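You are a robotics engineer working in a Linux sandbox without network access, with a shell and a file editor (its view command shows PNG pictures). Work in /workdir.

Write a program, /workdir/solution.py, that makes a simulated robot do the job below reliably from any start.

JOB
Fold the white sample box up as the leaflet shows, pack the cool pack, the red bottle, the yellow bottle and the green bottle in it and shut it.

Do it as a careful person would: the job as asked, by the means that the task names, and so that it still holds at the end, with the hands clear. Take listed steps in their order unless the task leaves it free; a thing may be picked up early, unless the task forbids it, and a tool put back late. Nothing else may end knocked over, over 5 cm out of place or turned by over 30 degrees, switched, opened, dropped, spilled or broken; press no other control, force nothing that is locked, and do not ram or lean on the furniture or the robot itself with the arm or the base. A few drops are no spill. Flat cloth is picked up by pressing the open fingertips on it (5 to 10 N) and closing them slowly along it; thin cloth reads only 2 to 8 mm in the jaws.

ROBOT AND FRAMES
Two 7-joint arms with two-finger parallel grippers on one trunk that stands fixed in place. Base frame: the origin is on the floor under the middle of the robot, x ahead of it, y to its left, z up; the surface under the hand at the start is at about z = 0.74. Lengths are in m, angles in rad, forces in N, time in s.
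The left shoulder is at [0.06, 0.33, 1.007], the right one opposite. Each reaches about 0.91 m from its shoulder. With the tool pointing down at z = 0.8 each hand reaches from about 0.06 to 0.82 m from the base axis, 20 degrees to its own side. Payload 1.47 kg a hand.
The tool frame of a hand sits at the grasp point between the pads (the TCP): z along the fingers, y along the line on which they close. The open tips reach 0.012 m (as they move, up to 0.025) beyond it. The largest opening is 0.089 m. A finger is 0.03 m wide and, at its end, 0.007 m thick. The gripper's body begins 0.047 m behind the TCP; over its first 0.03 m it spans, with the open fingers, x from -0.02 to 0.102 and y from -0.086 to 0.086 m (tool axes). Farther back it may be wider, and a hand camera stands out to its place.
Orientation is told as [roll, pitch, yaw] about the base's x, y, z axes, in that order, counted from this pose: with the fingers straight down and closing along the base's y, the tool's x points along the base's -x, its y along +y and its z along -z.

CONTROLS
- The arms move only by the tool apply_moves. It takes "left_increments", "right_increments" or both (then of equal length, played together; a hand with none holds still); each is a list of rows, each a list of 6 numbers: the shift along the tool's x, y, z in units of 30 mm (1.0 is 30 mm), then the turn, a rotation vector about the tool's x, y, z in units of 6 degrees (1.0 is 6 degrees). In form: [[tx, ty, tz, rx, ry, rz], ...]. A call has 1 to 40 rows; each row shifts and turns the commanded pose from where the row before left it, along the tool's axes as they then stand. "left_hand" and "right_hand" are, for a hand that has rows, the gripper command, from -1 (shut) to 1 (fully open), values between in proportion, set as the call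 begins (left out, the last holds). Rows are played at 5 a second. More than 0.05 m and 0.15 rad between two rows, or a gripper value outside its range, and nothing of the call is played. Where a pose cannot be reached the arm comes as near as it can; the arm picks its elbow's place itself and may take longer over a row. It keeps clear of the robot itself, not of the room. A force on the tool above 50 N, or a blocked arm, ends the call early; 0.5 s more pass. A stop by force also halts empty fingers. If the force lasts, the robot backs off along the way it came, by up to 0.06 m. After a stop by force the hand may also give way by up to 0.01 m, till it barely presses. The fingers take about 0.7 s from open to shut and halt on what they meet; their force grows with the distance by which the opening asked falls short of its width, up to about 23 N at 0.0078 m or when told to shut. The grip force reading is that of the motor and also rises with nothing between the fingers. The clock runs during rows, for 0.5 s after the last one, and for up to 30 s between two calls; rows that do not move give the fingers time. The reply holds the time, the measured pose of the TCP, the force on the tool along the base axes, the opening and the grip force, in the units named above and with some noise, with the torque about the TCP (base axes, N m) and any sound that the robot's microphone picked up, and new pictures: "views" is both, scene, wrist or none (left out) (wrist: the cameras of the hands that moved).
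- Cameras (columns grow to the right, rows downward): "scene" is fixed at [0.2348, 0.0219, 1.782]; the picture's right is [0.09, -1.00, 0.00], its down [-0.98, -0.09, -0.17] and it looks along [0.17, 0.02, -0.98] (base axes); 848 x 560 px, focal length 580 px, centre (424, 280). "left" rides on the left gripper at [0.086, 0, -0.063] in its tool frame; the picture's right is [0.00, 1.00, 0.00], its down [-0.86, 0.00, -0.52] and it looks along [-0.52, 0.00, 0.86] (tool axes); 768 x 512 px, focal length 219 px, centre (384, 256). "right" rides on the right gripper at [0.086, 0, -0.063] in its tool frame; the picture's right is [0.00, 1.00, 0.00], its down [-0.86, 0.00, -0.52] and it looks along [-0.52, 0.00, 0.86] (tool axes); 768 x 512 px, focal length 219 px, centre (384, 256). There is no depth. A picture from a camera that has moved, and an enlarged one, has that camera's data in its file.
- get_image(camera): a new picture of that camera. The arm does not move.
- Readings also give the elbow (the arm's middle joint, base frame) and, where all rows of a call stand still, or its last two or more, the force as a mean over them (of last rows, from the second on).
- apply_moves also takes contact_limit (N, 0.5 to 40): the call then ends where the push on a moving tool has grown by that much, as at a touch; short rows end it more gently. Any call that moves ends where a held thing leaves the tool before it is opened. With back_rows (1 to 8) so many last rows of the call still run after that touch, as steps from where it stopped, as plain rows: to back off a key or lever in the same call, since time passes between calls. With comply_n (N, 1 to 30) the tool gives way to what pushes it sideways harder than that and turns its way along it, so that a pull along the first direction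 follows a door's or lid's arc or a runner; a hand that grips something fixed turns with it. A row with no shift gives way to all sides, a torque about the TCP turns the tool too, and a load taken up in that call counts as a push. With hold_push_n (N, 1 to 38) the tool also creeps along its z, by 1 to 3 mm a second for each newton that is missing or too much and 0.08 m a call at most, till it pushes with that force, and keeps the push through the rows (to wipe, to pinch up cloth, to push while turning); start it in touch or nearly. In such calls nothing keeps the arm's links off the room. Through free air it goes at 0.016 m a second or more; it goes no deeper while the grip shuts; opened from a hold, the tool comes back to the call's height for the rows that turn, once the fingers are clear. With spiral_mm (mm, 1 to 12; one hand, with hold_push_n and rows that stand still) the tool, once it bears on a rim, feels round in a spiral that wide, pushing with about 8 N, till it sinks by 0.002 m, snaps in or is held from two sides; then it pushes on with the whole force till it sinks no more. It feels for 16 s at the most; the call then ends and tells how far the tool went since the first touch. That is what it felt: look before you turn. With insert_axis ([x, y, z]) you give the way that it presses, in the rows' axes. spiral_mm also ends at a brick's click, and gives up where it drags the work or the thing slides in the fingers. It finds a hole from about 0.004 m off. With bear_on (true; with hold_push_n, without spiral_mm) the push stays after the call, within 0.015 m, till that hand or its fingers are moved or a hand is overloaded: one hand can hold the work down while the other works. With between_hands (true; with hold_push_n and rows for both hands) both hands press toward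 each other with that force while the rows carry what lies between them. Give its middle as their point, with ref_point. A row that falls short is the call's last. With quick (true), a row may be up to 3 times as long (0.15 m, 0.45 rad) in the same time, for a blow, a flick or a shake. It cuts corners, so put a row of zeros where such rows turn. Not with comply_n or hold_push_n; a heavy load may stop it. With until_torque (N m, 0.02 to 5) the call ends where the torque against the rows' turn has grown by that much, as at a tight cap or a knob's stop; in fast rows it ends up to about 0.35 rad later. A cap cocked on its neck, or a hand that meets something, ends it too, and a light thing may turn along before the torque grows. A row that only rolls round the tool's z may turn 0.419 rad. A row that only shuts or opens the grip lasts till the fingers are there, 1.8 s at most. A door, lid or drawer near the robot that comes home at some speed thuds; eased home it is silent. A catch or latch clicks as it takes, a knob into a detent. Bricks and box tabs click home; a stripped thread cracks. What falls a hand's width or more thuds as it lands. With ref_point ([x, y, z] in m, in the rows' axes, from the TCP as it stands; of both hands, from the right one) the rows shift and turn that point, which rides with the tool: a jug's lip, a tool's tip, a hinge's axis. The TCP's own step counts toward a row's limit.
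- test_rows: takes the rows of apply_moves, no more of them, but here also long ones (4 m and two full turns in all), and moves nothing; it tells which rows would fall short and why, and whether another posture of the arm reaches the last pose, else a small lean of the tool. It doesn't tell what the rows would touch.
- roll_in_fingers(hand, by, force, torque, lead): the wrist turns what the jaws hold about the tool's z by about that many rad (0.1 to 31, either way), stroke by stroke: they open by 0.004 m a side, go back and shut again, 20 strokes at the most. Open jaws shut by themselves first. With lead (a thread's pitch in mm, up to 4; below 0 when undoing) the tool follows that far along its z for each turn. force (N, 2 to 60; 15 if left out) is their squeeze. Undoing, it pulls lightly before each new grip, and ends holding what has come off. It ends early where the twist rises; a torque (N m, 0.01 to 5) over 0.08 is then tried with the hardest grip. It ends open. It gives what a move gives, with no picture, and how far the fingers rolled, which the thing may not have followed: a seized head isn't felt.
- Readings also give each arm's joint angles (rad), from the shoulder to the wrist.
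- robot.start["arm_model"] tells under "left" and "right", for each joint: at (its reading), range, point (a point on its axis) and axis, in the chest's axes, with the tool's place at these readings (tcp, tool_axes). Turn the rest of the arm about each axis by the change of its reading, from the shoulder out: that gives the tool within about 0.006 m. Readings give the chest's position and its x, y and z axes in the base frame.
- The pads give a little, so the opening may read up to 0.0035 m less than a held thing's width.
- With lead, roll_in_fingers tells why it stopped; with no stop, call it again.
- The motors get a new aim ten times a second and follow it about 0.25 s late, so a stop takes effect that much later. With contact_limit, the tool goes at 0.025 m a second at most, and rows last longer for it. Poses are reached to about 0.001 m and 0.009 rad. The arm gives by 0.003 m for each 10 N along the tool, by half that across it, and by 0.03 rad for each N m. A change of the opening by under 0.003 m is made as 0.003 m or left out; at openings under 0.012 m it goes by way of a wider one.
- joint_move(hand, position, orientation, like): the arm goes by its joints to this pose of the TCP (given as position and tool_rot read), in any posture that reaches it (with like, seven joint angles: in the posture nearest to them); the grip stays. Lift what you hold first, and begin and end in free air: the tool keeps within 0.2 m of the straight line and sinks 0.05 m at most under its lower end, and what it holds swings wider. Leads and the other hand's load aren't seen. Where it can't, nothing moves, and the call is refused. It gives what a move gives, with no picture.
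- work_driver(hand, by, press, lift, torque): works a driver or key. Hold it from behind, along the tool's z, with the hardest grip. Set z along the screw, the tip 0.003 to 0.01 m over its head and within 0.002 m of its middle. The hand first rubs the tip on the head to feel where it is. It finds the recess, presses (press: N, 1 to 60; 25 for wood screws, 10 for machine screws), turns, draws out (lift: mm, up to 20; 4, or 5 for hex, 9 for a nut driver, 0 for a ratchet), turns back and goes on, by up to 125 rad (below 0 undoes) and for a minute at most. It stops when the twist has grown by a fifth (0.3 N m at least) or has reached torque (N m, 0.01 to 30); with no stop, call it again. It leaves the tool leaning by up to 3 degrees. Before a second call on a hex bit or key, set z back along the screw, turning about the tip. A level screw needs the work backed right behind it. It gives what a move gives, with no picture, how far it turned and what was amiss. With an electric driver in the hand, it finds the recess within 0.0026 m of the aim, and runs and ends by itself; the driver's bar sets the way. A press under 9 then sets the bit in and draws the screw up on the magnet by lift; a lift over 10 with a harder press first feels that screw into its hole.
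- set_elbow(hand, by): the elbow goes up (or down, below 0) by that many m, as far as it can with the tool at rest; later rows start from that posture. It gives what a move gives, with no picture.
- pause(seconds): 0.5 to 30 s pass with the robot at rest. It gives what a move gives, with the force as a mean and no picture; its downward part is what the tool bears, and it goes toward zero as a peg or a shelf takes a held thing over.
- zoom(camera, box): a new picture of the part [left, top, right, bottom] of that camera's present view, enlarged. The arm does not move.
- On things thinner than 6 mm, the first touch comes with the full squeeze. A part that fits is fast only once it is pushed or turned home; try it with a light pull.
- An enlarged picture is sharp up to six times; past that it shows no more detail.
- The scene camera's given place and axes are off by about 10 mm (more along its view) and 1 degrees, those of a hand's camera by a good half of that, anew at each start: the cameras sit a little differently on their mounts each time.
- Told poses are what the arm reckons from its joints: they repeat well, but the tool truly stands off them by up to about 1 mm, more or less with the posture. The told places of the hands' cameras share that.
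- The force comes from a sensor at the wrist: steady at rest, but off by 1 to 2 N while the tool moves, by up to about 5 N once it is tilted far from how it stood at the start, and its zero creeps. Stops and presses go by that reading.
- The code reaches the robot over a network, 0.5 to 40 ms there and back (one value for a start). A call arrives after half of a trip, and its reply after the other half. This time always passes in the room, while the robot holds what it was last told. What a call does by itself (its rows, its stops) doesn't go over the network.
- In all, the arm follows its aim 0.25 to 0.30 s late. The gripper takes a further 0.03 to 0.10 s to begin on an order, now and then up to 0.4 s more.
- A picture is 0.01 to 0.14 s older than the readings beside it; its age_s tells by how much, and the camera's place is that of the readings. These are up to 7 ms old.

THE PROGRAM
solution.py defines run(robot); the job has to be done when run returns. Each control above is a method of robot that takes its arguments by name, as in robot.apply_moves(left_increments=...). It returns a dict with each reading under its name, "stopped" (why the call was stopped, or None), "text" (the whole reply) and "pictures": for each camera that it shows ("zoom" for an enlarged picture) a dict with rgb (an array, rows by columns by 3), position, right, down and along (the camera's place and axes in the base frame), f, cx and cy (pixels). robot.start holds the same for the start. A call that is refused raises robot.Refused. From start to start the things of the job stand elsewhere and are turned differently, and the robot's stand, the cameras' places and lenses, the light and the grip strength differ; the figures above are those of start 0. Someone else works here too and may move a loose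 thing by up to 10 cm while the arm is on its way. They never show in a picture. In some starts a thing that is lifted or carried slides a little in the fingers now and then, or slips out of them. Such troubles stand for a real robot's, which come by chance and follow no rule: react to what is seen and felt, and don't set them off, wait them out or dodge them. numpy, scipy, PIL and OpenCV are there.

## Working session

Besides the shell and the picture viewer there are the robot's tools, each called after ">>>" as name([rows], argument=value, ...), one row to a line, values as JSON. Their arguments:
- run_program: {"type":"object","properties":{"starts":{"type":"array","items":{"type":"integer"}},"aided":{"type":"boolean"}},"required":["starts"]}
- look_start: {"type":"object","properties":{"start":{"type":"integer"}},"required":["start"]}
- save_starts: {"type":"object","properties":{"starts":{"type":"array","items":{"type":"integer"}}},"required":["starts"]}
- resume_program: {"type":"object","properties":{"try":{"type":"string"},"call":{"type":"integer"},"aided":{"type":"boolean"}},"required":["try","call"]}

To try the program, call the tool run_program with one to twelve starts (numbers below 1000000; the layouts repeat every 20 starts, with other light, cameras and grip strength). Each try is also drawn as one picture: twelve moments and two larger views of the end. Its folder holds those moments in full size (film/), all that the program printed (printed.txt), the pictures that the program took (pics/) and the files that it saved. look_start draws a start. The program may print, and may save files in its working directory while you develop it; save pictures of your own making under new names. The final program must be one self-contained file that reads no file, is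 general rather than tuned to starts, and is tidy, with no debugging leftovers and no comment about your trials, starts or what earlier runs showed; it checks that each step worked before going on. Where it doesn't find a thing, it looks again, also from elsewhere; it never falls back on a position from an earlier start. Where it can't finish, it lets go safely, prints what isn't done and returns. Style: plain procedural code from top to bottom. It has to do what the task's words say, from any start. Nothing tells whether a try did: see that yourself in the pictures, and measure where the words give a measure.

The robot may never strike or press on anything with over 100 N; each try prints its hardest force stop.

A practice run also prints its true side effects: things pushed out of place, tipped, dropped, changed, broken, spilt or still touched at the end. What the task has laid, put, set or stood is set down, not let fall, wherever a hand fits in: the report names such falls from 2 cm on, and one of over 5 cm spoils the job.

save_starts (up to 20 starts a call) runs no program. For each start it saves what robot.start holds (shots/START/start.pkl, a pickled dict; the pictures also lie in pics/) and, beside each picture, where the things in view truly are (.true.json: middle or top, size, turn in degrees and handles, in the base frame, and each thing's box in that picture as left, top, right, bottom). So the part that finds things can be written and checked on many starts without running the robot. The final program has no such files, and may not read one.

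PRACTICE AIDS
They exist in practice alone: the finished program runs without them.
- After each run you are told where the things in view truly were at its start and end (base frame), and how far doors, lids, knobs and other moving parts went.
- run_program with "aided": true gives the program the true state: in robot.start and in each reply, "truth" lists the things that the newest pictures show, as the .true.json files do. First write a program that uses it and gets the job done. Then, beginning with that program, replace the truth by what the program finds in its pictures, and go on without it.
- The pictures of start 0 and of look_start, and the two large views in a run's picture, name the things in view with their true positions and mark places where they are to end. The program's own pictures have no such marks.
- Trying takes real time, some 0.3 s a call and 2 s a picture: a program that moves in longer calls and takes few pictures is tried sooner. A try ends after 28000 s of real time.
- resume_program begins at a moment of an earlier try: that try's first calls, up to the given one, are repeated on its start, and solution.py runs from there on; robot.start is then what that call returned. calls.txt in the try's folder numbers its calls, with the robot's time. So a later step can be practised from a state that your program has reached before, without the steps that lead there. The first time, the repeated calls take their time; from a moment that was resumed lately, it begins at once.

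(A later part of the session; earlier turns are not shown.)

```bash
cd /workdir; for f in e9 e10 e11 e12 e13; do echo "#### $f"; cat dev/$f.py; done
```

```text
#### e9
def AA(*n):
    return [G.T['box '+k]['now'] if 'box '+k in G.T and G.T['box '+k]['n'] >= G.calls-1 else None for k in n]
FR = ('front wall', 'wall top', 'inner wall', 'left side', 'right side', 'left front ear', 'right front ear')
def see(w, tag, F0=0, names=FR, cam=None):
    if cam: pic(cam)
    pic('scene'); b = G.T['box']
    print(tag, tipnow(w).round(1), (F(w)-F0).round(1), F(other(w)).round(0), 'g %.1f' % (1000*G.last[w+'_finger_gap']), AA(*names), (1000*G.Rb.T @ (np.array(b['centre'])-G.c)).round(0), b['yaw'], b['tilt'], G.calls)


def front2(x0=20, yh=-15):
    def W(a, z=7, x=-96.5, gap=0.003):
        piv = V(0, 115, 0); Q = rx(-a); return BP(piv + Q @ (V(x, yh, z)-piv), Q @ frame(-UP, EY), gap=gap)
    def RT(t): return frame([0, cs(t)[1], -cs(t)[0]], EX)
    def P(y, z, t=0): return BP([x0, y, z], RT(t))
    def touch(ye, ze, t, up):
        c, s = cs(t); half = 13 + max(0, up-33)*0.3 if up > 12 else 7
        return P(ye - half*c + up*s, ze - half*s - up*c, t)
    w = 'right'; RS = frame(-UP, EY)
    go(left=W(0, 70, -100), right=BP([135, -30, 70], RS), lg=gcmd(0.05))
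    down('left', W(0, 8, -100)); FL = F('left'); F0 = F(w)
    mv('left', W(0, 8), lg=-1, step=0.001, hold=2); see('left', 'pinch', FL)
    down(w, BP([135, -30, 32], RS)); mv(w, BP([103, -30, 32], RS), step=0.008, hold=2); see(w, 'side', F0)
    mv(w, [BP([115, -30, 32], RS), BP([115, -30, 80], RS), P(-185, 70, 30)]); see(w, 'side', F0)
    down(w, P(-178, 8, 30)); F0 = F(w)
    mv('left', W(11), step=0.006, turn=0.05, hold=2)
    def edge(p, a):
        piv = V(0, 115, 0); return (piv + rx(-p) @ (V(0, -69-90.3*cs(a)[0], 90.3*cs(a)[1])-piv))[1:]
    mv(w, touch(*edge(11, 0), 30, 43), step=0.008, hold=2); see(w, 'under', F0)
    pp = (9.5, 8, 6.5, 5, 3.5, 2, 0)
    go(left=[W(p) for p in pp], right=[touch(*edge(p, 35*(1-p/11)), 30, 43) for p in pp], step=0.005, hold=2); see(w, 'down', F0)
    mv('left', shift('left', -comp('left') @ UP*8), hold=2); see('left', 'hold', FL)
    mv(w, [touch(*edge(0, a), t, u) for a, t, u in ((42, 25, 40), (50, 18, 34), (58, 10, 28), (66, 0, 20))], step=0.008, turn=0.08, hold=2)
    mv(w, [touch(*edge(0, a), 0, 18) for a in (74, 82)] + [P(-77.5, 75)], step=0.008, hold=2); see(w, '90', F0)
def roll(x0=25):
    w = 'right'; RW = frame(-UP, EX); F0 = F(w)*0; C = comp(w)
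    def P(y, z, f=(0, 0), g=0.0, t=0): return BP(V(x0, y, z) + C @ V(0, *f), rx(t) @ RW, gap=g)
    def at(a, r): return P(-69+r*cs(a)[1]-1.5*cs(a)[0]-7, 44.7+r*cs(a)[0]+1.5*cs(a)[1], (4*cs(a)[0], -5*cs(a)[1]))
    mv(w, [at(a, r) for a, r in ((10, 32), (20, 34), (30, 37), (40, 40), (50, 43), (60, 46))] + [P(-28, 63, (1, -5))], step=0.008, hold=2); see(w, 'a70', F0, cam=w)
    def dn(a, fy, fz, t=0, r=33):
        c, s = cs(t); return P(-63.5+r*cs(a)[0]+1.5*cs(a)[1]+7*c, 46-r*cs(a)[1]-7*s, (fy, fz), t=-t)
    mv(w, [P(-27, 54, (-2, -6)), dn(0, -3, -6), dn(20, -4, -12), dn(40, -4, -14), dn(55, -5, -7, 5), dn(64, -5, -4, 10)], step=0.004, turn=0.05, hold=2); see(w, 'd64', F0, cam=w)
    RS = ry(10) @ rx(-12) @ RW
    mv(w, BP(V(x0, -38, 7)+C @ V(0, -4, -3), RS), step=0.003, turn=0.05, hold=2); see(w, 'low', F0, cam=w)
    mv(w, BP(V(x0, -38, 7)+C @ V(0, -1, -18), RS), step=0.003, hold=2); see(w, 'stop', F0, cam=w)
    h = 'left'; RL = ry(-12) @ frame(-UP, -EX)
    grip(h, 0.03); mv(h, shift(h, V(-10, 0, 60))); see(w, 'let go', F0, cam=w); print('CALL', G.calls)
    g = 0.055
    mv(h, BP([-66, -53, 70], RL, gap=g), lg=gcmd(g), hold=2); FL = F(h); print(G.last['left_joint angles'])
    down(h, BP([-62, -53, 10], RL, gap=g)); see(h, 'over', FL, cam=h)
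    for g in (0.04, 0.028):
        mv(h, BP([-62, -72+500*g, 10], RL, gap=g), lg=gcmd(g), step=0.004, hold=1)
    see(h, 'hold', FL, cam=h)
    mv(w, [BP(V(x0, -36, 8), RS), BP(V(x0+20, -25, 80), RS)], step=0.01); see(h, 'alone', FL, cam=h)
    mv(h, BP([-62, -65.6, 10], RL, gap=0.01), lg=-1, step=0.003, hold=4); see(h, 'shut', FL, cam=h); print(G.last['left_grasp_force'])
    grip(h, 0.03); rise(h, 90); see(w, 'free', F0, cam=h)
def run(robot):
    init(robot, 6); look(); setbox()
    G.c = G.c - G.Rb @ V(0, 0.001, 0)
    roll()
#### e10
def AA(*n):
    return [G.T['box '+k]['now'] if 'box '+k in G.T and G.T['box '+k]['n'] >= G.calls-1 else None for k in n]
FR = ('front wall', 'wall top', 'inner wall', 'left side', 'right side')
BK = ('back wall', 'lid', 'left lid wing', 'right lid wing', 'lid flap', 'left back ear', 'right back ear')
def see(w, tag, F0=0, names=BK, cam=None):
    pic('scene'); pic(cam or w); b = G.T['box']
    print(tag, tipnow(w).round(1), (F(w)-F0).round(1), F(other(w)).round(0), 'g %.1f' % (1000*G.last[w+'_finger_gap']), AA(*names), (1000*G.Rb.T @ (np.array(b['centre'])-G.c)).round(0), b['yaw'], b['tilt'], G.calls)
def RF(h): return frame(-UP, EX*(1 if h == 'right' else -1))
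def FP(h, z=9, p=0, g=0.009):
    x = 50 if h == 'right' else -50; piv = V(0, -70.5, 0); Q = rx(p)
    return BP(piv + Q @ (V(x, -65.6, z)-piv), Q @ RF(h), gap=g)
def take(h):
    mv(h, FP(h, 70), **{h[0]+'g': gcmd(0.035)}); down(h, FP(h)); grip(h, 0, hold=2)
def leave(h):
    grip(h, 0.03, hold=1); mv(h, FP(h, 75))
def backear(s, w):
    RW = frame(-UP, EY); o = V(96.5*s, 65.8, 7); t = 1
    def at(a, gap=0, r=34):
        c, sn = cs(a); d = c*t*EY - sn*s*EX; m = -sn*t*EY - c*s*EX
        return o + r*d - m*(1.5+gap+reach(RW, m))
    mv(w, BP(at(0, 27)+UP*60, RW), **{w[0]+'g': -1}); down(w, BP(at(0, 27), RW)); F0 = F(w)
    mv(w, [BP(at(b), RW) for b in np.arange(0, 171, 10)], step=0.012, hold=2); see(w, 'ear', F0)
    mv(w, [BP(at(b), RW) for b in np.arange(170, 69, -20)] + [BP(at(70)+UP*70, RW)]); see(w, 'free', F0)
def lidup():
    w = 'left'; RT = frame([0.643, 0, -0.766], EY)
    mv(w, BP([-155, 190, 70], RT)); down(w, BP([-150, 190, 8], RT)); F0 = F(w)
    mv('right', FP('right', p=11), turn=0.05, step=0.006, hold=2); see(w, 'pitch', F0); print(G.T.get('box left lid wing'))
    mv(w, BP([-117, 190, 8], RT), step=0.008, hold=2); see(w, 'under', F0)
    def at(a, x=-117):
        c, s = cs(a); return BP([x, 69+121*c+16*s, 121*s-22*c*c], RT)
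    go(left=[at(a) for a in (15, 18, 21, 24)], right=[FP('right', p=p) for p in (8, 5, 2, 0)], step=0.006, hold=2); see(w, 'a24', F0)
    mv('right', shift('right', -comp('right') @ UP*5))
    for aa in ((30, 40, 50), (60, 70, 80), (90, 97, 102)):
        mv(w, [at(a, -117+20*max(0, a-45)/55) for a in aa], step=0.012, hold=2); see(w, 'a%d' % aa[-1], F0)
    mv(w, [at(a, -105) for a in (90, 75, 60, 45)] + [at(42, -150)], step=0.02); mv(w, shift(w, V(0, -40, 100))); see(w, 'free', F0)
def run(robot):
    init(robot, 6); look(); setbox()
    w = 'right'; RS = frame(-UP, EY)
    mv('left', shift('left', V(-40, 0, 20)))
    mv(w, BP([30, -65.6, 80], RF(w))); down(w, BP([30, -65.6, 50], RF(w))); F0 = F(w)
    r = mv(w, BP(V(30, -65.6, 46.2)-comp(w) @ UP*22, RF(w)), step=0.003, hold=2); see(w, 'seat', F0, FR)
    mv(w, BP([30, -65.6, 48], RF(w)), step=0.005); mv(w, BP([110, 0, 100], RF(w))); see(w, 'free', F0, FR); setbox()
    take('left')
    G.c = V(0.43, 0.22, 0.74); G.Rb = rz(-92)
    go(left=FP('left', 10), right=BP([140, 90, 100], RS), step=0.012, turn=0.06); mv('left', FP('left'), hold=2); see('left', 'moved'); setbox()
    backear(1, 'right')
    go(right=BP([110, -30, 110], RF('right'))); leave('left'); mv('left', BP([-140, 30, 100], RS), lg=-1); take('right')
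    backear(-1, 'left'); print('CALL', G.calls)
    lidup()
#### e11
def AA(*n):
    return [G.T['box '+k]['now'] if 'box '+k in G.T and G.T['box '+k]['n'] >= G.calls-1 else None for k in n]
FR = ('front wall', 'wall top', 'inner wall', 'left side', 'right side')
BK = ('back wall', 'lid', 'left lid wing', 'right lid wing', 'lid flap', 'left back ear', 'right back ear')
def see(w, tag, F0=0, names=BK, cam=None):
    pic('scene'); pic(cam or w); b = G.T['box']
    print(tag, tipnow(w).round(1), (F(w)-F0).round(1), F(other(w)).round(0), 'g %.1f' % (1000*G.last[w+'_finger_gap']), AA(*names), (1000*G.Rb.T @ (np.array(b['centre'])-G.c)).round(0), b['yaw'], b['tilt'], G.calls)
def RF(h): return frame(-UP, EX*(1 if h == 'right' else -1))
def FP(h, z=9, p=0, g=0.009):
    x = 50 if h == 'right' else -50; piv = V(0, -70.5, 0); Q = rx(p)
    return BP(piv + Q @ (V(x, -65.6, z)-piv), Q @ RF(h), gap=g)
def take(h):
    mv(h, FP(h, 70), **{h[0]+'g': gcmd(0.035)}); down(h, FP(h)); grip(h, 0, hold=2)
def leave(h):
    grip(h, 0.03, hold=1); mv(h, FP(h, 75))
def backear(s, w):
    RW = frame(-UP, EY); o = V(96.5*s, 65.8, 7); t = 1
    def at(a, gap=0, r=34):
        c, sn = cs(a); d = c*t*EY - sn*s*EX; m = -sn*t*EY - c*s*EX
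        return o + r*d - m*(1.5+gap+reach(RW, m))
    mv(w, BP(at(0, 27)+UP*60, RW), **{w[0]+'g': -1}); down(w, BP(at(0, 27), RW)); F0 = F(w)
    mv(w, [BP(at(b), RW) for b in np.arange(0, 171, 10)], step=0.012, hold=2); see(w, 'ear', F0)
    mv(w, [BP(at(b), RW) for b in np.arange(170, 69, -20)] + [BP(at(70)+UP*70, RW)]); see(w, 'free', F0)

def WP(s, th, x=113, z=130, y=69.0, gap=0.003, back=0, tilt=15):
    R = frame([-s*cs(tilt)[1], 0, -cs(tilt)[0]], -s*EX); o = V(92*s, 69, 0); Q = rz(-s*th)
    return BP(o + Q @ (V(s*x, y, z)-o-back*R[:, 2]), Q @ R, gap=gap)
def LP(th, back=0):
    R = frame([0.766, 0, -0.643], -UP); o = V(0, 69, 172.8); Q = rx(th)
    return BP(o + Q @ (V(-60, 0, 19)-back*R[:, 2]), Q @ R, gap=0.003)
def lidup():
    w = 'left'; g = 0.0888
    def at(a, x):
        c, s = cs(a); return WP(-1, 0, x, max(11.5, 140*s-9.6-(138.5-x)*1.19), 69+140*c-44.4, g, tilt=40)
    mv(w, WP(-1, 0, 160, 80, 164.6, g, tilt=40), lg=1); down(w, WP(-1, 0, 155, 12, 164.6, g, tilt=40)); F0 = F(w)
    mv('right', FP('right', p=11), turn=0.05, step=0.006, hold=2); see(w, 'pitch', F0)
    mv(w, at(0, 125), step=0.008, hold=2); see(w, 'under', F0)
    go(left=[at(a, 125) for a in (15, 18, 21, 24)], right=[FP('right', p=p) for p in (8, 5, 2, 0)], step=0.006, hold=2); see(w, 'a24', F0)
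    mv('right', shift('right', -comp('right') @ UP*5))
    mv(w, [at(35, 124), at(48, 121), at(60, 119), WP(-1, 0)], step=0.012, turn=0.07, hold=2); see(w, 'up', F0)
    grip(w, 0, hold=3); see(w, 'shut', F0)
def twist(h, P, top, rest):
    F0 = F(h)
    mv(h, [P(a) for a in np.linspace(0, top, 12)[1:]], turn=0.1, hold=2); see(h, 'top', F0); print(G.last[h+'_moment'], G.last[h+'_joint angles'])
    mv(h, [P(a) for a in np.linspace(top, rest, 5)[1:]], hold=2); see(h, 'rest', F0)
def run(robot):
    init(robot, 6); look(); setbox()
    G.c = V(0.43, 0.22, 0.74); G.Rb = rz(-92); print(tipnow('right'))
    G.c = G.c + G.Rb @ (tipnow('right')-V(50, -65.6, 0))*[0.001, 0.001, 0]
    lidup()
    w = 'right'; leave(w); see(w, 'left holds'); print('CALL', G.calls)
    mv(w, [BP([150, -30, 190], frame(-UP, EY)), WP(1, 0, back=70)], rg=gcmd(0.05)); down(w, WP(1, 0)); see(w, 'at wing'); grip(w, 0, hold=2); print('CALL', G.calls)
    twist(w, lambda a: WP(1, a), 105, 50)
    w = 'left'; twist(w, lambda a: WP(-1, a), 105, 50); print('CALL', G.calls)
    grip(w, 0.04, hold=1); mv(w, [WP(-1, 50, back=90), LP(0, 80)]); down(w, LP(0)); see(w, 'at flap'); grip(w, 0, hold=2)
    twist(w, LP, 108, 55); grip(w, 0.03, hold=1); mv(w, LP(55, 80)); see(w, 'flap')
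    w = 'right'; grip(w, 0.06, hold=2); see(w, 'open')
    mv(w, WP(1, 50, back=80)); see(w, 'free')
#### e12
def AA(*n):
    return [G.T['box '+k]['now'] if 'box '+k in G.T and G.T['box '+k]['n'] >= G.calls-1 else None for k in n]
FR = ('front wall', 'wall top', 'inner wall', 'left side', 'right side')
BK = ('back wall', 'lid', 'left lid wing', 'right lid wing', 'lid flap', 'left back ear', 'right back ear')
def see(w, tag, F0=0, names=BK, cam=None):
    pic('scene'); pic(cam or w); b = G.T['box']
    print(tag, tipnow(w).round(1), (F(w)-F0).round(1), F(other(w)).round(0), 'g %.1f' % (1000*G.last[w+'_finger_gap']), AA(*names), (1000*G.Rb.T @ (np.array(b['centre'])-G.c)).round(0), b['yaw'], b['tilt'], G.calls)
def RF(h): return frame(-UP, EX*(1 if h == 'right' else -1))
def FP(h, z=9, p=0, g=0.009):
    x = 50 if h == 'right' else -50; piv = V(0, -70.5, 0); Q = rx(p)
    return BP(piv + Q @ (V(x, -65.6, z)-piv), Q @ RF(h), gap=g)
def take(h):
    mv(h, FP(h, 70), **{h[0]+'g': gcmd(0.035)}); down(h, FP(h)); grip(h, 0, hold=2)
def leave(h):
    grip(h, 0.03, hold=1); mv(h, FP(h, 75))
def backear(s, w):
    RW = frame(-UP, EY); o = V(96.5*s, 65.8, 7); t = 1
    def at(a, gap=0, r=34):
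        c, sn = cs(a); d = c*t*EY - sn*s*EX; m = -sn*t*EY - c*s*EX
        return o + r*d - m*(1.5+gap+reach(RW, m))
    mv(w, BP(at(0, 27)+UP*60, RW), **{w[0]+'g': -1}); down(w, BP(at(0, 27), RW)); F0 = F(w)
    mv(w, [BP(at(b), RW) for b in np.arange(0, 171, 10)], step=0.012, hold=2); see(w, 'ear', F0)
    mv(w, [BP(at(b), RW) for b in np.arange(170, 69, -20)] + [BP(at(70)+UP*70, RW)]); see(w, 'free', F0)

def WP(s, th, x=113, z=130, y=69.0, gap=0.003, back=0, tilt=15):
    R = frame([-s*cs(tilt)[1], 0, -cs(tilt)[0]], -s*EX); o = V(92*s, 69, 0); Q = rz(-s*th)
    return BP(o + Q @ (V(s*x, y, z)-o-back*R[:, 2]), Q @ R, gap=gap)
def LP(th, back=0):
    R = frame([0.766, 0, -0.643], -UP); o = V(0, 69, 172.8); Q = rx(th)
    return BP(o + Q @ (V(-60, 0, 19)-back*R[:, 2]), Q @ R, gap=0.003)
def lidup():
    w = 'left'; g = 0.0888
    def at(a, x):
        c, s = cs(a); return WP(-1, 0, x, max(11.5, 140*s-9.6-(138.5-x)*1.19), 69+140*c-44.4, g, tilt=40)
    mv(w, WP(-1, 0, 160, 80, 164.6, g, tilt=40), lg=1); down(w, WP(-1, 0, 155, 12, 164.6, g, tilt=40)); F0 = F(w)
    mv('right', FP('right', p=11), turn=0.05, step=0.006, hold=2); see(w, 'pitch', F0)
    mv(w, at(0, 125), step=0.008, hold=2); see(w, 'under', F0)
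    go(left=[at(a, 125) for a in (15, 18, 21, 24)], right=[FP('right', p=p) for p in (8, 5, 2, 0)], step=0.006, hold=2); see(w, 'a24', F0)
    mv('right', shift('right', -comp('right') @ UP*5))
    mv(w, [at(35, 124), at(48, 121), at(60, 119), WP(-1, 0)], step=0.012, turn=0.07, hold=2); see(w, 'up', F0)
    grip(w, 0, hold=3); see(w, 'shut', F0)
def twist(h, P, top, rest):
    F0 = F(h)
    mv(h, [P(a) for a in np.linspace(0, top, 12)[1:]], turn=0.1, hold=2); see(h, 'top', F0); print(G.last[h+'_moment'], G.last[h+'_joint angles'])
    mv(h, [P(a) for a in np.linspace(top, rest, 5)[1:]], hold=2); see(h, 'rest', F0)

def run(robot):
    init(robot, 6); look(); G.Rb = rz(-92); G.c = V(0.43, 0.22, 0.74) + G.Rb @ V(-0.001, -0.007, 0)
    w = 'left'; mv(w, BP([-140, -60, 150], frame(-UP, V(-1, 0.3, 0)))); take(w); see(w, 'taken')
    w = 'right'; c = G.c.copy(); G.c = V(0.43, 0.22, 0.74)
    grip(w, 0.05, hold=2); see(w, 'open')
    mv(w, WP(1, 50, back=90), step=0.015); see(w, 'free'); G.c = c; print('CALL', G.calls)
    for k in ('cool pack', 'red bottle', 'yellow bottle', 'green bottle', 'box inside'): print(G.T.get(k))
    mv(w, BP([250, 0, 200], frame(-UP, EY)))
    Rw = frame(V(0.45, 0, -0.89), V(1, 0, 0))
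    t = G.T['red bottle']; X = np.array(t['centre'])
    mv(w, (X+V(-0.03, 0, 0.12), frame(-UP, V(1, 0, 0))))
    p = pic(w); u = proj(p, X); zoom(w, [u[0]-120, u[1]-80, u[0]+120, u[1]+80])
    for k in ('cool pack', 'red bottle'):
        t = G.T[k]; X = np.array(t['centre']); print(t)
#### e13
def AA(*n):
    return [G.T['box '+k]['now'] if 'box '+k in G.T and G.T['box '+k]['n'] >= G.calls-1 else None for k in n]
FR = ('front wall', 'wall top', 'inner wall', 'left side', 'right side')
BK = ('back wall', 'lid', 'left lid wing', 'right lid wing', 'lid flap', 'left back ear', 'right back ear')
def see(w, tag, F0=0, names=BK, cam=None):
    pic('scene'); pic(cam or w); b = G.T['box']
    print(tag, tipnow(w).round(1), (F(w)-F0).round(1), F(other(w)).round(0), 'g %.1f' % (1000*G.last[w+'_finger_gap']), AA(*names), (1000*G.Rb.T @ (np.array(b['centre'])-G.c)).round(0), b['yaw'], b['tilt'], G.calls)
def RF(h): return frame(-UP, EX*(1 if h == 'right' else -1))
def FP(h, z=9, p=0, g=0.009):
    x = 50 if h == 'right' else -50; piv = V(0, -70.5, 0); Q = rx(p)
    return BP(piv + Q @ (V(x, -65.6, z)-piv), Q @ RF(h), gap=g)
def take(h):
    mv(h, FP(h, 70), **{h[0]+'g': gcmd(0.035)}); down(h, FP(h)); grip(h, 0, hold=2)
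def leave(h):
    grip(h, 0.03, hold=1); mv(h, FP(h, 75))
def backear(s, w):
    RW = frame(-UP, EY); o = V(96.5*s, 65.8, 7); t = 1
    def at(a, gap=0, r=34):
        c, sn = cs(a); d = c*t*EY - sn*s*EX; m = -sn*t*EY - c*s*EX
        return o + r*d - m*(1.5+gap+reach(RW, m))
    mv(w, BP(at(0, 27)+UP*60, RW), **{w[0]+'g': -1}); down(w, BP(at(0, 27), RW)); F0 = F(w)
    mv(w, [BP(at(b), RW) for b in np.arange(0, 171, 10)], step=0.012, hold=2); see(w, 'ear', F0)
    mv(w, [BP(at(b), RW) for b in np.arange(170, 69, -20)] + [BP(at(70)+UP*70, RW)]); see(w, 'free', F0)

def WP(s, th, x=113, z=130, y=69.0, gap=0.003, back=0, tilt=15):
    R = frame([-s*cs(tilt)[1], 0, -cs(tilt)[0]], -s*EX); o = V(92*s, 69, 0); Q = rz(-s*th)
    return BP(o + Q @ (V(s*x, y, z)-o-back*R[:, 2]), Q @ R, gap=gap)
def LP(th, back=0):
    R = frame([0.766, 0, -0.643], -UP); o = V(0, 69, 172.8); Q = rx(th)
    return BP(o + Q @ (V(-60, 0, 19)-back*R[:, 2]), Q @ R, gap=0.003)
def lidup():
    w = 'left'; g = 0.0888
    def at(a, x):
        c, s = cs(a); return WP(-1, 0, x, max(11.5, 140*s-9.6-(138.5-x)*1.19), 69+140*c-44.4, g, tilt=40)
    mv(w, WP(-1, 0, 160, 80, 164.6, g, tilt=40), lg=1); down(w, WP(-1, 0, 155, 12, 164.6, g, tilt=40)); F0 = F(w)
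    mv('right', FP('right', p=11), turn=0.05, step=0.006, hold=2); see(w, 'pitch', F0)
    mv(w, at(0, 125), step=0.008, hold=2); see(w, 'under', F0)
    go(left=[at(a, 125) for a in (15, 18, 21, 24)], right=[FP('right', p=p) for p in (8, 5, 2, 0)], step=0.006, hold=2); see(w, 'a24', F0)
    mv('right', shift('right', -comp('right') @ UP*5))
    mv(w, [at(35, 124), at(48, 121), at(60, 119), WP(-1, 0)], step=0.012, turn=0.07, hold=2); see(w, 'up', F0)
    grip(w, 0, hold=3); see(w, 'shut', F0)
def twist(h, P, top, rest):
    F0 = F(h)
    mv(h, [P(a) for a in np.linspace(0, top, 12)[1:]], turn=0.1, hold=2); see(h, 'top', F0); print(G.last[h+'_moment'], G.last[h+'_joint angles'])
    mv(h, [P(a) for a in np.linspace(top, rest, 5)[1:]], hold=2); see(h, 'rest', F0)

def pack(name, x, width, cam, g):
    w = 'right'; t = G.T[name]; X = np.array(t['centre']); d = rz(t['yaw']) @ EY
    az = unit((X-V(0.06, -0.33, 0))*[1, 1, 0]); d = d*np.sign(d @ az); R = frame(-UP, d)
    def P(z): return (V(X[0], X[1], 0.748+z+tipz(width)), R)
    mv(w, P(0.05), rg=gcmd(g), hold=2); pic(w); F0 = F(w); down(w, P(0.005)); pic(w)
    grip(w, 0, hold=2); mv(w, P(0.058), step=0.02, hold=4); print(name, 'gap', G.last['right_finger_gap'], 'F', (F(w)-F0).round(2), G.last['right_grasp_force'], G.last['right_joint angles'])
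    RB = frame(-UP, cam)
    mv(w, BP([x, 2, 66], RB, gap=width), hold=2); pic(w); down(w, BP([x, 2, 8.3], RB, gap=width)); print('   down', F(w).round(2))
    grip(w, width+0.0058, hold=2); mv(w, BP([x, 2, 70], RB, gap=width), step=0.015); see(w, 'put'); t = G.T[name]; print('  ', (1000*G.Rb.T @ (t['centre']-G.c)).round(0), t['yaw'], t['tilt'])
def run(robot):
    init(robot, 6); look(); G.Rb = rz(-92); G.c = V(0.43, 0.22, 0.74) + G.Rb @ V(-0.001, -0.007, 0)
    leave('left'); mv('left', BP([-230, 0, 130], frame(-UP, V(-1, 1, 0))))
    pack('cool pack', -52, 0.048, EY, 0.065)
    for k, x in (('red bottle', -7), ('yellow bottle', 28), ('green bottle', 63)): pack(k, x, 0.083, -EX, 0.0888)
```

```bash
cd /workdir; for f in e15 e16 e17; do echo "#### $f"; cat dev/$f.py; done; ls runs; cat shots/0/pics/000_left.json; echo; head -c 2500 shots/0/pics/000_left.true.json
```

```text
#### e15
def AA(*n):
    return [G.T['box '+k]['now'] if 'box '+k in G.T and G.T['box '+k]['n'] >= G.calls-1 else None for k in n]
FR = ('front wall', 'wall top', 'inner wall', 'left side', 'right side')
BK = ('back wall', 'lid', 'left lid wing', 'right lid wing', 'lid flap', 'left back ear', 'right back ear')
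def see(w, tag, F0=0, names=BK, cam=None):
    pic('scene'); pic(cam or w); b = G.T['box']
    print(tag, tipnow(w).round(1), (F(w)-F0).round(1), F(other(w)).round(0), 'g %.1f' % (1000*G.last[w+'_finger_gap']), AA(*names), (1000*G.Rb.T @ (np.array(b['centre'])-G.c)).round(0), b['yaw'], b['tilt'], G.calls)
def RF(h): return frame(-UP, EX*(1 if h == 'right' else -1))
def FP(h, z=9, p=0, g=0.009):
    x = 50 if h == 'right' else -50; piv = V(0, -70.5, 0); Q = rx(p)
    return BP(piv + Q @ (V(x, -65.6, z)-piv), Q @ RF(h), gap=g)
def take(h):
    mv(h, FP(h, 70), **{h[0]+'g': gcmd(0.035)}); down(h, FP(h)); grip(h, 0, hold=2)
def leave(h):
    grip(h, 0.03, hold=1); mv(h, FP(h, 75))
def backear(s, w):
    RW = frame(-UP, EY); o = V(96.5*s, 65.8, 7); t = 1
    def at(a, gap=0, r=34):
        c, sn = cs(a); d = c*t*EY - sn*s*EX; m = -sn*t*EY - c*s*EX
        return o + r*d - m*(1.5+gap+reach(RW, m))
    mv(w, BP(at(0, 27)+UP*60, RW), **{w[0]+'g': -1}); down(w, BP(at(0, 27), RW)); F0 = F(w)
    mv(w, [BP(at(b), RW) for b in np.arange(0, 171, 10)], step=0.012, hold=2); see(w, 'ear', F0)
    mv(w, [BP(at(b), RW) for b in np.arange(170, 69, -20)] + [BP(at(70)+UP*70, RW)]); see(w, 'free', F0)

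def WP(s, th, x=113, z=130, y=69.0, gap=0.003, back=0, tilt=15):
    R = frame([-s*cs(tilt)[1], 0, -cs(tilt)[0]], -s*EX); o = V(92*s, 69, 0); Q = rz(-s*th)
    return BP(o + Q @ (V(s*x, y, z)-o-back*R[:, 2]), Q @ R, gap=gap)
def LP(th, back=0):
    R = frame([0.766, 0, -0.643], -UP); o = V(0, 69, 172.8); Q = rx(th)
    return BP(o + Q @ (V(-60, 0, 19)-back*R[:, 2]), Q @ R, gap=0.003)
def lidup():
    w = 'left'; g = 0.0888
    def at(a, x):
        c, s = cs(a); return WP(-1, 0, x, max(11.5, 140*s-9.6-(138.5-x)*1.19), 69+140*c-44.4, g, tilt=40)
    mv(w, WP(-1, 0, 160, 80, 164.6, g, tilt=40), lg=1); down(w, WP(-1, 0, 155, 12, 164.6, g, tilt=40)); F0 = F(w)
    mv('right', FP('right', p=11), turn=0.05, step=0.006, hold=2); see(w, 'pitch', F0)
    mv(w, at(0, 125), step=0.008, hold=2); see(w, 'under', F0)
    go(left=[at(a, 125) for a in (15, 18, 21, 24)], right=[FP('right', p=p) for p in (8, 5, 2, 0)], step=0.006, hold=2); see(w, 'a24', F0)
    mv('right', shift('right', -comp('right') @ UP*5))
    mv(w, [at(35, 124), at(48, 121), at(60, 119), WP(-1, 0)], step=0.012, turn=0.07, hold=2); see(w, 'up', F0)
    grip(w, 0, hold=3); see(w, 'shut', F0)
def twist(h, P, top, rest):
    F0 = F(h)
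    mv(h, [P(a) for a in np.linspace(0, top, 12)[1:]], turn=0.1, hold=2); see(h, 'top', F0); print(G.last[h+'_moment'], G.last[h+'_joint angles'])
    mv(h, [P(a) for a in np.linspace(top, rest, 5)[1:]], hold=2); see(h, 'rest', F0)

LID = ('back wall', 'lid', 'left lid wing', 'right lid wing', 'lid flap')
def lidpt(b, l, s, n, x):
    return V(x, 69+43*cs(b)[0]+s*cs(b+l)[0]-n*cs(b+l)[1], 1.5+43*cs(b)[1]+s*cs(b+l)[1]+n*cs(b+l)[0])

GS = 0.032
def CP(s, b, l, th, phi=35, out=0, along=100):
    R = ry(35*s) @ frame(-UP, V(cs(phi)[1]*s, cs(phi)[0], 0)); k = np.sign(R[:, 1] @ EY); u = R[:, 1]*k
    N = lidpt(b, l, 0, 1, 0) - lidpt(b, l, 0, 0, 0); c, sn = cs(th)
    n = -max(N @ (u*1000*GS), N @ (u*1000*GS+30*R[:, 0])) - 1.5 if phi == 35 else 17
    x = 92 + (n*c+1.5)/sn + 7*max(0, cs(phi-th)[1]) - 2.6 + out
    return BP(lidpt(b, l, along, n, s*x), R, off=(-15, -k*500*GS), gap=GS)
def both(P, **kw): return go(left=[CP(-1, *p) for p in P], right=[CP(1, *p) for p in P], **kw)
def see2(tag, F0=(0, 0)):
    pic('scene'); a = AA(*LID); pic('left'); b = AA(*LID); pic('right'); c = AA(*LID); t = G.T['box']
    print(tag, (F('left')-F0[0]).round(1), (F('right')-F0[1]).round(1), [x if x is not None else y if y is not None else z for x, y, z in zip(c, b, a)], (1000*G.Rb.T @ (np.array(t['centre'])-G.c)).round(0), t['yaw'], t['tilt'], G.calls)
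def KP(e, dy=0, up=0, x=0):
    g = 0.08; R = rx(-e-7) @ frame(-UP, -EX); k = np.sign(R[:, 1] @ EY); c, sn = cs(e)
    return BP([x, 70.5+dy, 44.5+(1.5-1.5*sn-80*cs(7)[1])/c+up], R, off=(0, k*500*g), gap=g)
def TP(y, z): return BP([0, y-15, z], frame(-UP, -EY))
def run(robot):
    init(robot, 6); look(); G.Rb = rz(-92); G.c = V(0.43, 0.22, 0.74) + G.Rb @ V(-0.001, -0.007, 0)
    go(left=BP([-170, 60, 170], G.Rb.T @ CP(-1, 0, 0, 50, 70)[1]), right=BP([170, 60, 170], G.Rb.T @ CP(1, 0, 0, 50, 70)[1]), lg=gcmd(GS), rg=gcmd(GS))
    both([(45, 0, 50, 90, 35), (24, 0, 50, 90, 30)], hold=2); F0 = F('left'), F('right')
    both([(24, 0, 50, 90), (35, 0, 50, 90), (48, 2, 50, 90), (60, 4, 52, 90), (72, 5, 54, 90), (83, 7, 56, 90)], step=0.012, hold=2); see2('b83', F0)
    both([(84, 7, 65, 78), (85, 7, 75, 64), (86, 8, 86, 50), (87, 8, 97, 35)], step=0.008, turn=0.08, hold=2); see2('b87', F0)
    both([(90, l, 97) for l in (12, 20, 28, 36)], step=0.008, hold=2); see2('l36', F0)
    both([(90, l, 97) for l in (44, 52, 58)], step=0.008, hold=2); see2('l58', F0)
    both([(90, l, 97) for l in (64, 69)], step=0.008, hold=2); see2('l69', F0); print('CALL', G.calls)
    both([(90, 69, 97, 35, 5)], step=0.004, hold=2); see2('loose', F0)
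    w = 'left'; mv(w, [shift(w, V(-10, 0, 40)), KP(21, 10, 40)]); mv(w, KP(21, 10, 12), lg=gcmd(0.08), hold=2); FL = F(w); down(w, KP(21, 10)); see2('back', (FL, F0[1]))
    mv(w, KP(21, -4), step=0.004, hold=2); see2('back', (FL, F0[1]))
    G.c = G.c + G.Rb @ V(0, -0.004, 0)
    w = 'right'; mv(w, [shift(w, V(15, 0, 40))]); see2('alone', (FL, F0[1])); print('CALL', G.calls, G.c, G.last['right_joint angles'])
#### e16
def AA(*n):
    return [G.T['box '+k]['now'] if 'box '+k in G.T and G.T['box '+k]['n'] >= G.calls-1 else None for k in n]
FR = ('front wall', 'wall top', 'inner wall', 'left side', 'right side')
BK = ('back wall', 'lid', 'left lid wing', 'right lid wing', 'lid flap', 'left back ear', 'right back ear')
def see(w, tag, F0=0, names=BK, cam=None):
    pic('scene'); pic(cam or w); b = G.T['box']
    print(tag, tipnow(w).round(1), (F(w)-F0).round(1), F(other(w)).round(0), 'g %.1f' % (1000*G.last[w+'_finger_gap']), AA(*names), (1000*G.Rb.T @ (np.array(b['centre'])-G.c)).round(0), b['yaw'], b['tilt'], G.calls)
def RF(h): return frame(-UP, EX*(1 if h == 'right' else -1))
def FP(h, z=9, p=0, g=0.009):
    x = 50 if h == 'right' else -50; piv = V(0, -70.5, 0); Q = rx(p)
    return BP(piv + Q @ (V(x, -65.6, z)-piv), Q @ RF(h), gap=g)
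def take(h):
    mv(h, FP(h, 70), **{h[0]+'g': gcmd(0.035)}); down(h, FP(h)); grip(h, 0, hold=2)
def leave(h):
    grip(h, 0.03, hold=1); mv(h, FP(h, 75))
def backear(s, w):
    RW = frame(-UP, EY); o = V(96.5*s, 65.8, 7); t = 1
    def at(a, gap=0, r=34):
        c, sn = cs(a); d = c*t*EY - sn*s*EX; m = -sn*t*EY - c*s*EX
        return o + r*d - m*(1.5+gap+reach(RW, m))
    mv(w, BP(at(0, 27)+UP*60, RW), **{w[0]+'g': -1}); down(w, BP(at(0, 27), RW)); F0 = F(w)
    mv(w, [BP(at(b), RW) for b in np.arange(0, 171, 10)], step=0.012, hold=2); see(w, 'ear', F0)
    mv(w, [BP(at(b), RW) for b in np.arange(170, 69, -20)] + [BP(at(70)+UP*70, RW)]); see(w, 'free', F0)

def WP(s, th, x=113, z=130, y=69.0, gap=0.003, back=0, tilt=15):
    R = frame([-s*cs(tilt)[1], 0, -cs(tilt)[0]], -s*EX); o = V(92*s, 69, 0); Q = rz(-s*th)
    return BP(o + Q @ (V(s*x, y, z)-o-back*R[:, 2]), Q @ R, gap=gap)
def LP(th, back=0):
    R = frame([0.766, 0, -0.643], -UP); o = V(0, 69, 172.8); Q = rx(th)
    return BP(o + Q @ (V(-60, 0, 19)-back*R[:, 2]), Q @ R, gap=0.003)
def lidup():
    w = 'left'; g = 0.0888
    def at(a, x):
        c, s = cs(a); return WP(-1, 0, x, max(11.5, 140*s-9.6-(138.5-x)*1.19), 69+140*c-44.4, g, tilt=40)
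    mv(w, WP(-1, 0, 160, 80, 164.6, g, tilt=40), lg=1); down(w, WP(-1, 0, 155, 12, 164.6, g, tilt=40)); F0 = F(w)
    mv('right', FP('right', p=11), turn=0.05, step=0.006, hold=2); see(w, 'pitch', F0)
    mv(w, at(0, 125), step=0.008, hold=2); see(w, 'under', F0)
    go(left=[at(a, 125) for a in (15, 18, 21, 24)], right=[FP('right', p=p) for p in (8, 5, 2, 0)], step=0.006, hold=2); see(w, 'a24', F0)
    mv('right', shift('right', -comp('right') @ UP*5))
    mv(w, [at(35, 124), at(48, 121), at(60, 119), WP(-1, 0)], step=0.012, turn=0.07, hold=2); see(w, 'up', F0)
    grip(w, 0, hold=3); see(w, 'shut', F0)
def twist(h, P, top, rest):
    F0 = F(h)
    mv(h, [P(a) for a in np.linspace(0, top, 12)[1:]], turn=0.1, hold=2); see(h, 'top', F0); print(G.last[h+'_moment'], G.last[h+'_joint angles'])
    mv(h, [P(a) for a in np.linspace(top, rest, 5)[1:]], hold=2); see(h, 'rest', F0)

LID = ('back wall', 'lid', 'left lid wing', 'right lid wing', 'lid flap')
def lidpt(b, l, s, n, x):
    return V(x, 69+43*cs(b)[0]+s*cs(b+l)[0]-n*cs(b+l)[1], 1.5+43*cs(b)[1]+s*cs(b+l)[1]+n*cs(b+l)[0])

GS = 0.032
def CP(s, b, l, th, phi=35, out=0, along=100):
    R = ry(35*s) @ frame(-UP, V(cs(phi)[1]*s, cs(phi)[0], 0)); k = np.sign(R[:, 1] @ EY); u = R[:, 1]*k
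    N = lidpt(b, l, 0, 1, 0) - lidpt(b, l, 0, 0, 0); c, sn = cs(th)
    n = -max(N @ (u*1000*GS), N @ (u*1000*GS+30*R[:, 0])) - 1.5 if phi == 35 else 17
    x = 92 + (n*c+1.5)/sn + 7*max(0, cs(phi-th)[1]) - 2.6 + out
    return BP(lidpt(b, l, along, n, s*x), R, off=(-15, -k*500*GS), gap=GS)
def both(P, **kw): return go(left=[CP(-1, *p) for p in P], right=[CP(1, *p) for p in P], **kw)
def see2(tag, F0=(0, 0)):
    pic('scene'); a = AA(*LID); pic('left'); b = AA(*LID); pic('right'); c = AA(*LID); t = G.T['box']
    print(tag, (F('left')-F0[0]).round(1), (F('right')-F0[1]).round(1), [x if x is not None else y if y is not None else z for x, y, z in zip(c, b, a)], (1000*G.Rb.T @ (np.array(t['centre'])-G.c)).round(0), t['yaw'], t['tilt'], G.calls)
def KP(e, dy=0, up=0, x=0):
    g = 0.08; R = rx(-e-7) @ frame(-UP, -EX); k = np.sign(R[:, 1] @ EY); c, sn = cs(e)
    return BP([x, 70.5+dy, 44.5+(1.5-1.5*sn-80*cs(7)[1])/c+up], R, off=(0, k*500*g), gap=g)
def TP(y, z): return BP([0, y-15, z], frame(-UP, -EY))

def TQ(p): return BP(p, rx(15) @ frame(-UP, -EY), off=(-15, 0))
def flappt(e, th, r): return lidpt(90, 90-e, 128.3+r*cs(th)[0]+1.5*cs(th)[1], r*cs(th)[1]-1.5*cs(th)[0], 0)
def run(robot):
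    init(robot, 6); look(); G.Rb = rz(-92); G.c = V(0.417, 0.2214, 0.74); w = 'right'; k = V(0, 3.5, 0)
    mv(w, [BP([120, -90, 110], frame(-UP, V(-1, 0.3, 0))), TQ(V(0, -95, 100))], rg=-1); down(w, TQ(V(0, -92, 72))); F0 = (F('left')*0, F(w)); see2('front', F0)
    mv(w, [TQ(V(0, -78, 72))] + [TQ(flappt(22, th, 22)+k) for th in (80, 92, 105)], step=0.004, hold=2); see2('tuck', F0); print(tipnow(w))
    for ee in ((20, 18), (16, 14), (13, 11.5)):
        go(left=[KP(e, 0.5, -2.5) for e in ee], right=[TQ(flappt(e, 105, 21)+k) for e in ee], step=0.004, hold=2); see2('e%d' % ee[-1], F0)
    mv(w, [TQ(V(0, -70, 52)), TQ(V(0, -80, 85))], step=0.01); see2('off', F0); print('CALL', G.calls)
    mv('left', [shift('left', V(0, 4, 12)), shift('left', V(0, 25, 50)), shift('left', V(-180, 25, 80))]); see2('left off', F0)
    mv(w, [TP(-28, 90)]); F0 = (0, F(w))
    try: mv(w, TP(-28, 35), contact_limit=14, hold=2)
    except RuntimeError: pass
    see2('press', F0); print(tipnow(w))
    mv(w, TP(-28, 100), step=0.01); see2('free', F0)
    robot.pause(seconds=20); see2('later', F0)
#### e17
def AA(*n):
    return [G.T['box '+k]['now'] if 'box '+k in G.T and G.T['box '+k]['n'] >= G.calls-1 else None for k in n]
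FR = ('front wall', 'wall top', 'inner wall', 'left side', 'right side')
BK = ('back wall', 'lid', 'left lid wing', 'right lid wing', 'lid flap', 'left back ear', 'right back ear')
def see(w, tag, F0=0, names=BK, cam=None):
    pic('scene'); pic(cam or w); b = G.T['box']
    print(tag, tipnow(w).round(1), (F(w)-F0).round(1), F(other(w)).round(0), 'g %.1f' % (1000*G.last[w+'_finger_gap']), AA(*names), (1000*G.Rb.T @ (np.array(b['centre'])-G.c)).round(0), b['yaw'], b['tilt'], G.calls)
def RF(h): return frame(-UP, EX*(1 if h == 'right' else -1))
def FP(h, z=9, p=0, g=0.009):
    x = 50 if h == 'right' else -50; piv = V(0, -70.5, 0); Q = rx(p)
    return BP(piv + Q @ (V(x, -65.6, z)-piv), Q @ RF(h), gap=g)
def take(h):
    mv(h, FP(h, 70), **{h[0]+'g': gcmd(0.035)}); down(h, FP(h)); grip(h, 0, hold=2)
def leave(h):
    grip(h, 0.03, hold=1); mv(h, FP(h, 75))
def backear(s, w):
    RW = frame(-UP, EY); o = V(96.5*s, 65.8, 7); t = 1
    def at(a, gap=0, r=34):
        c, sn = cs(a); d = c*t*EY - sn*s*EX; m = -sn*t*EY - c*s*EX
        return o + r*d - m*(1.5+gap+reach(RW, m))
    mv(w, BP(at(0, 27)+UP*60, RW), **{w[0]+'g': -1}); down(w, BP(at(0, 27), RW)); F0 = F(w)
    mv(w, [BP(at(b), RW) for b in np.arange(0, 171, 10)], step=0.012, hold=2); see(w, 'ear', F0)
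    mv(w, [BP(at(b), RW) for b in np.arange(170, 69, -20)] + [BP(at(70)+UP*70, RW)]); see(w, 'free', F0)

def WP(s, th, x=113, z=130, y=69.0, gap=0.003, back=0, tilt=15):
    R = frame([-s*cs(tilt)[1], 0, -cs(tilt)[0]], -s*EX); o = V(92*s, 69, 0); Q = rz(-s*th)
    return BP(o + Q @ (V(s*x, y, z)-o-back*R[:, 2]), Q @ R, gap=gap)
def LP(th, back=0):
    R = frame([0.766, 0, -0.643], -UP); o = V(0, 69, 172.8); Q = rx(th)
    return BP(o + Q @ (V(-60, 0, 19)-back*R[:, 2]), Q @ R, gap=0.003)
def lidup():
    w = 'left'; g = 0.0888
    def at(a, x):
        c, s = cs(a); return WP(-1, 0, x, max(11.5, 140*s-9.6-(138.5-x)*1.19), 69+140*c-44.4, g, tilt=40)
    mv(w, WP(-1, 0, 160, 80, 164.6, g, tilt=40), lg=1); down(w, WP(-1, 0, 155, 12, 164.6, g, tilt=40)); F0 = F(w)
    mv('right', FP('right', p=11), turn=0.05, step=0.006, hold=2); see(w, 'pitch', F0)
    mv(w, at(0, 125), step=0.008, hold=2); see(w, 'under', F0)
    go(left=[at(a, 125) for a in (15, 18, 21, 24)], right=[FP('right', p=p) for p in (8, 5, 2, 0)], step=0.006, hold=2); see(w, 'a24', F0)
    mv('right', shift('right', -comp('right') @ UP*5))
    mv(w, [at(35, 124), at(48, 121), at(60, 119), WP(-1, 0)], step=0.012, turn=0.07, hold=2); see(w, 'up', F0)
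    grip(w, 0, hold=3); see(w, 'shut', F0)
def twist(h, P, top, rest):
    F0 = F(h)
    mv(h, [P(a) for a in np.linspace(0, top, 12)[1:]], turn=0.1, hold=2); see(h, 'top', F0); print(G.last[h+'_moment'], G.last[h+'_joint angles'])
    mv(h, [P(a) for a in np.linspace(top, rest, 5)[1:]], hold=2); see(h, 'rest', F0)

LID = ('back wall', 'lid', 'left lid wing', 'right lid wing', 'lid flap')
def lidpt(b, l, s, n, x):
    return V(x, 69+43*cs(b)[0]+s*cs(b+l)[0]-n*cs(b+l)[1], 1.5+43*cs(b)[1]+s*cs(b+l)[1]+n*cs(b+l)[0])

GS = 0.032
def CP(s, b, l, th, phi=35, out=0, along=100):
    R = ry(35*s) @ frame(-UP, V(cs(phi)[1]*s, cs(phi)[0], 0)); k = np.sign(R[:, 1] @ EY); u = R[:, 1]*k
    N = lidpt(b, l, 0, 1, 0) - lidpt(b, l, 0, 0, 0); c, sn = cs(th)
    n = -max(N @ (u*1000*GS), N @ (u*1000*GS+30*R[:, 0])) - 1.5 if phi == 35 else 17
    x = 92 + (n*c+1.5)/sn + 7*max(0, cs(phi-th)[1]) - 2.6 + out
    return BP(lidpt(b, l, along, n, s*x), R, off=(-15, -k*500*GS), gap=GS)
def both(P, **kw): return go(left=[CP(-1, *p) for p in P], right=[CP(1, *p) for p in P], **kw)
def see2(tag, F0=(0, 0)):
    pic('scene'); a = AA(*LID); pic('left'); b = AA(*LID); pic('right'); c = AA(*LID); t = G.T['box']
    print(tag, (F('left')-F0[0]).round(1), (F('right')-F0[1]).round(1), [x if x is not None else y if y is not None else z for x, y, z in zip(c, b, a)], (1000*G.Rb.T @ (np.array(t['centre'])-G.c)).round(0), t['yaw'], t['tilt'], G.calls)
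def KP(e, dy=0, up=0, x=0):
    g = 0.08; R = rx(-e-7) @ frame(-UP, -EX); k = np.sign(R[:, 1] @ EY); c, sn = cs(e)
    return BP([x, 70.5+dy, 44.5+(1.5-1.5*sn-80*cs(7)[1])/c+up], R, off=(0, k*500*g), gap=g)
def TP(y, z): return BP([0, y-15, z], frame(-UP, -EY))

def TQ(p): return BP(p, rx(15) @ frame(-UP, -EY), off=(-15, 0))
def flappt(e, th, r): return lidpt(90, 90-e, 128.3+r*cs(th)[0]+1.5*cs(th)[1], r*cs(th)[1]-1.5*cs(th)[0], 0)

def run(robot):
    init(robot, 6); look(); G.Rb = rz(-92); G.c = V(0.416, 0.2214, 0.74); w = 'right'; F0 = (0, F(w))
    mv('left', [shift('left', V(0, 25, 50)), shift('left', V(-200, 25, 80))]); see2('left off', F0)
    mv(w, [TP(-28, 90)]); F0 = (0, F(w))
    for z in (62, 54, 35):
        try: mv(w, TP(-28, z), contact_limit=14, hold=2)
        except RuntimeError: pass
        see2('press', F0); print(tipnow(w))
    mv(w, TP(-28, 100), step=0.01); see2('free', F0)
    robot.pause(seconds=20); see2('later', F0)
    mv(w, BP([150, -60, 130], ry(25) @ frame(-UP, -EX))); see2('later', F0)
002_start7
003_start7
004_start6
005_start8
006_start8
007_start13
008_start13
009_start13
010_start13
011_start13
012_start13
013_start13
014_start2
015_start2
016_start6
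017_start6
018_start6
019_start6
020_start6
021_start6
022_start6
023_start6
024_start6
025_start6
026_start6
027_start6
028_start6
029_start6
030_start6
031_start6
032_start6
033_start6
034_start6
035_start6
036_start6
037_start6
038_start6
039_start6
040_start6
041_start6
042_start6
{"position": [0.3067, 0.2433, 1.1457], "right": [0.0012, 1.0, 0.0007], "down": [0.8566, -0.0014, 0.516], "along": [0.516, -0.0, -0.8566], "f": 219.0, "cx": 384.0, "cy": 256.0, "age_s": 0.092}
{"time_s": 0.0, "things": [{"name": "white sample box", "centre": [0.364, 0.216, 0.741], "size": [0.193, 0.138, 0.003], "yaw": -48.0, "tilt": 0, "foot_top_z": [0.74, 0.743], "box": [300, 84, 434, 229]}, {"name": "cool pack", "centre": [0.483, -0.037, 0.758], "size": [0.048, 0.1, 0.02], "yaw": 62.0, "tilt": 0, "foot_top_z": [0.748, 0.768], "box": [222, 207, 258, 258]}, {"name": "white sample box inside", "top": [0.365, 0.217, 0.743], "size": [0.166, 0.101], "yaw": -48.0}, {"name": "red bottle", "centre": [0.482, -0.166, 0.763], "size": [0.083, 0.03, 0.03], "yaw": 62.0, "tilt": 0, "foot_top_z": [0.748, 0.778], "box": [142, 218, 199, 249]}, {"name": "yellow bottle", "centre": [0.429, -0.137, 0.763], "size": [0.083, 0.03, 0.03], "yaw": 62.0, "tilt": 0, "foot_top_z": [0.748, 0.778], "box": [141, 190, 202, 224]}, {"name": "green bottle", "centre": [0.376, -0.109, 0.763], "size": [0.083, 0.03, 0.03], "yaw": 62.0, "tilt": 0, "foot_top_z": [0.748, 0.778], "box": [140, 158, 206, 196]}, {"name": "white sample board", "centre": [0.454, -0.09, 0.744], "size": [0.22, 0.17, 0.008], "yaw": 62.0, "tilt": 0, "foot_top_z": [0.74, 0.748], "box": [146, 146, 279, 271]}, {"name": "white sample box back wall", "centre": [0.431, 0.277, 0.741], "moves": "turns", "axis": [0.67, -0.74, 0.0], "pivot": [0.415, 0.262, 0.741], "now":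 -0.0, "shut_open": [90.0, 0.0], "box": [357, 159, 448, 243]}, {"name": "white sample box right front ear", "centre": [0.375, 0.066, 0.741], "handles": [[0.356, 0.055, 0.741]], "moves": "turns", "axis": [-0.67, 0.74, 0.0], "pivot": [0.395, 0.083, 0.741], "now": -0.0, "shut_open": [90.0, 0.0], "box": [265, 154, 300, 193]}, {"name": "white sample box left side", "centre": [0.285, 0.303, 0.741], "moves": "turns", "axis": [0.74, 0.67, 0.0], "pivot": [0.299, 0.287, 0.741], "now": 0.0, "shut_open": [90.0, 0.0], "box": [381, 61, 454, 157]}, {"name": "white sample box right side", "centre": [0.444, 0.128, 0.741], "moves": "turns", "axis": [-0.74, -0.67, 0.0], "pivot": [0.429, 0.144, 0.741], "now": 0.0, "shut_open": [90.0, 0.0], "box": [287, 178, 355, 240]}, {"name": "white sample box left back ear", "centre": [0.352, 0.363, 0.741], "handles": [[0.371, 0.369, 0.741]], "moves": "turns", "axis": [0.67, -0.74, 0.0], "pivot": [0.333, 0.348, 0.741], "now": 0.0, "shut_open": [90.0, 0.0], "box": [435, 140, 464, 179]}, {"name": "white sample box right back ear", "centre": [0.51, 0.189, 0.741], "handles": [[0.521, 0.204, 0.741]], "moves": "turns", "axis": [0.67, -0.74, 0.0], "
```

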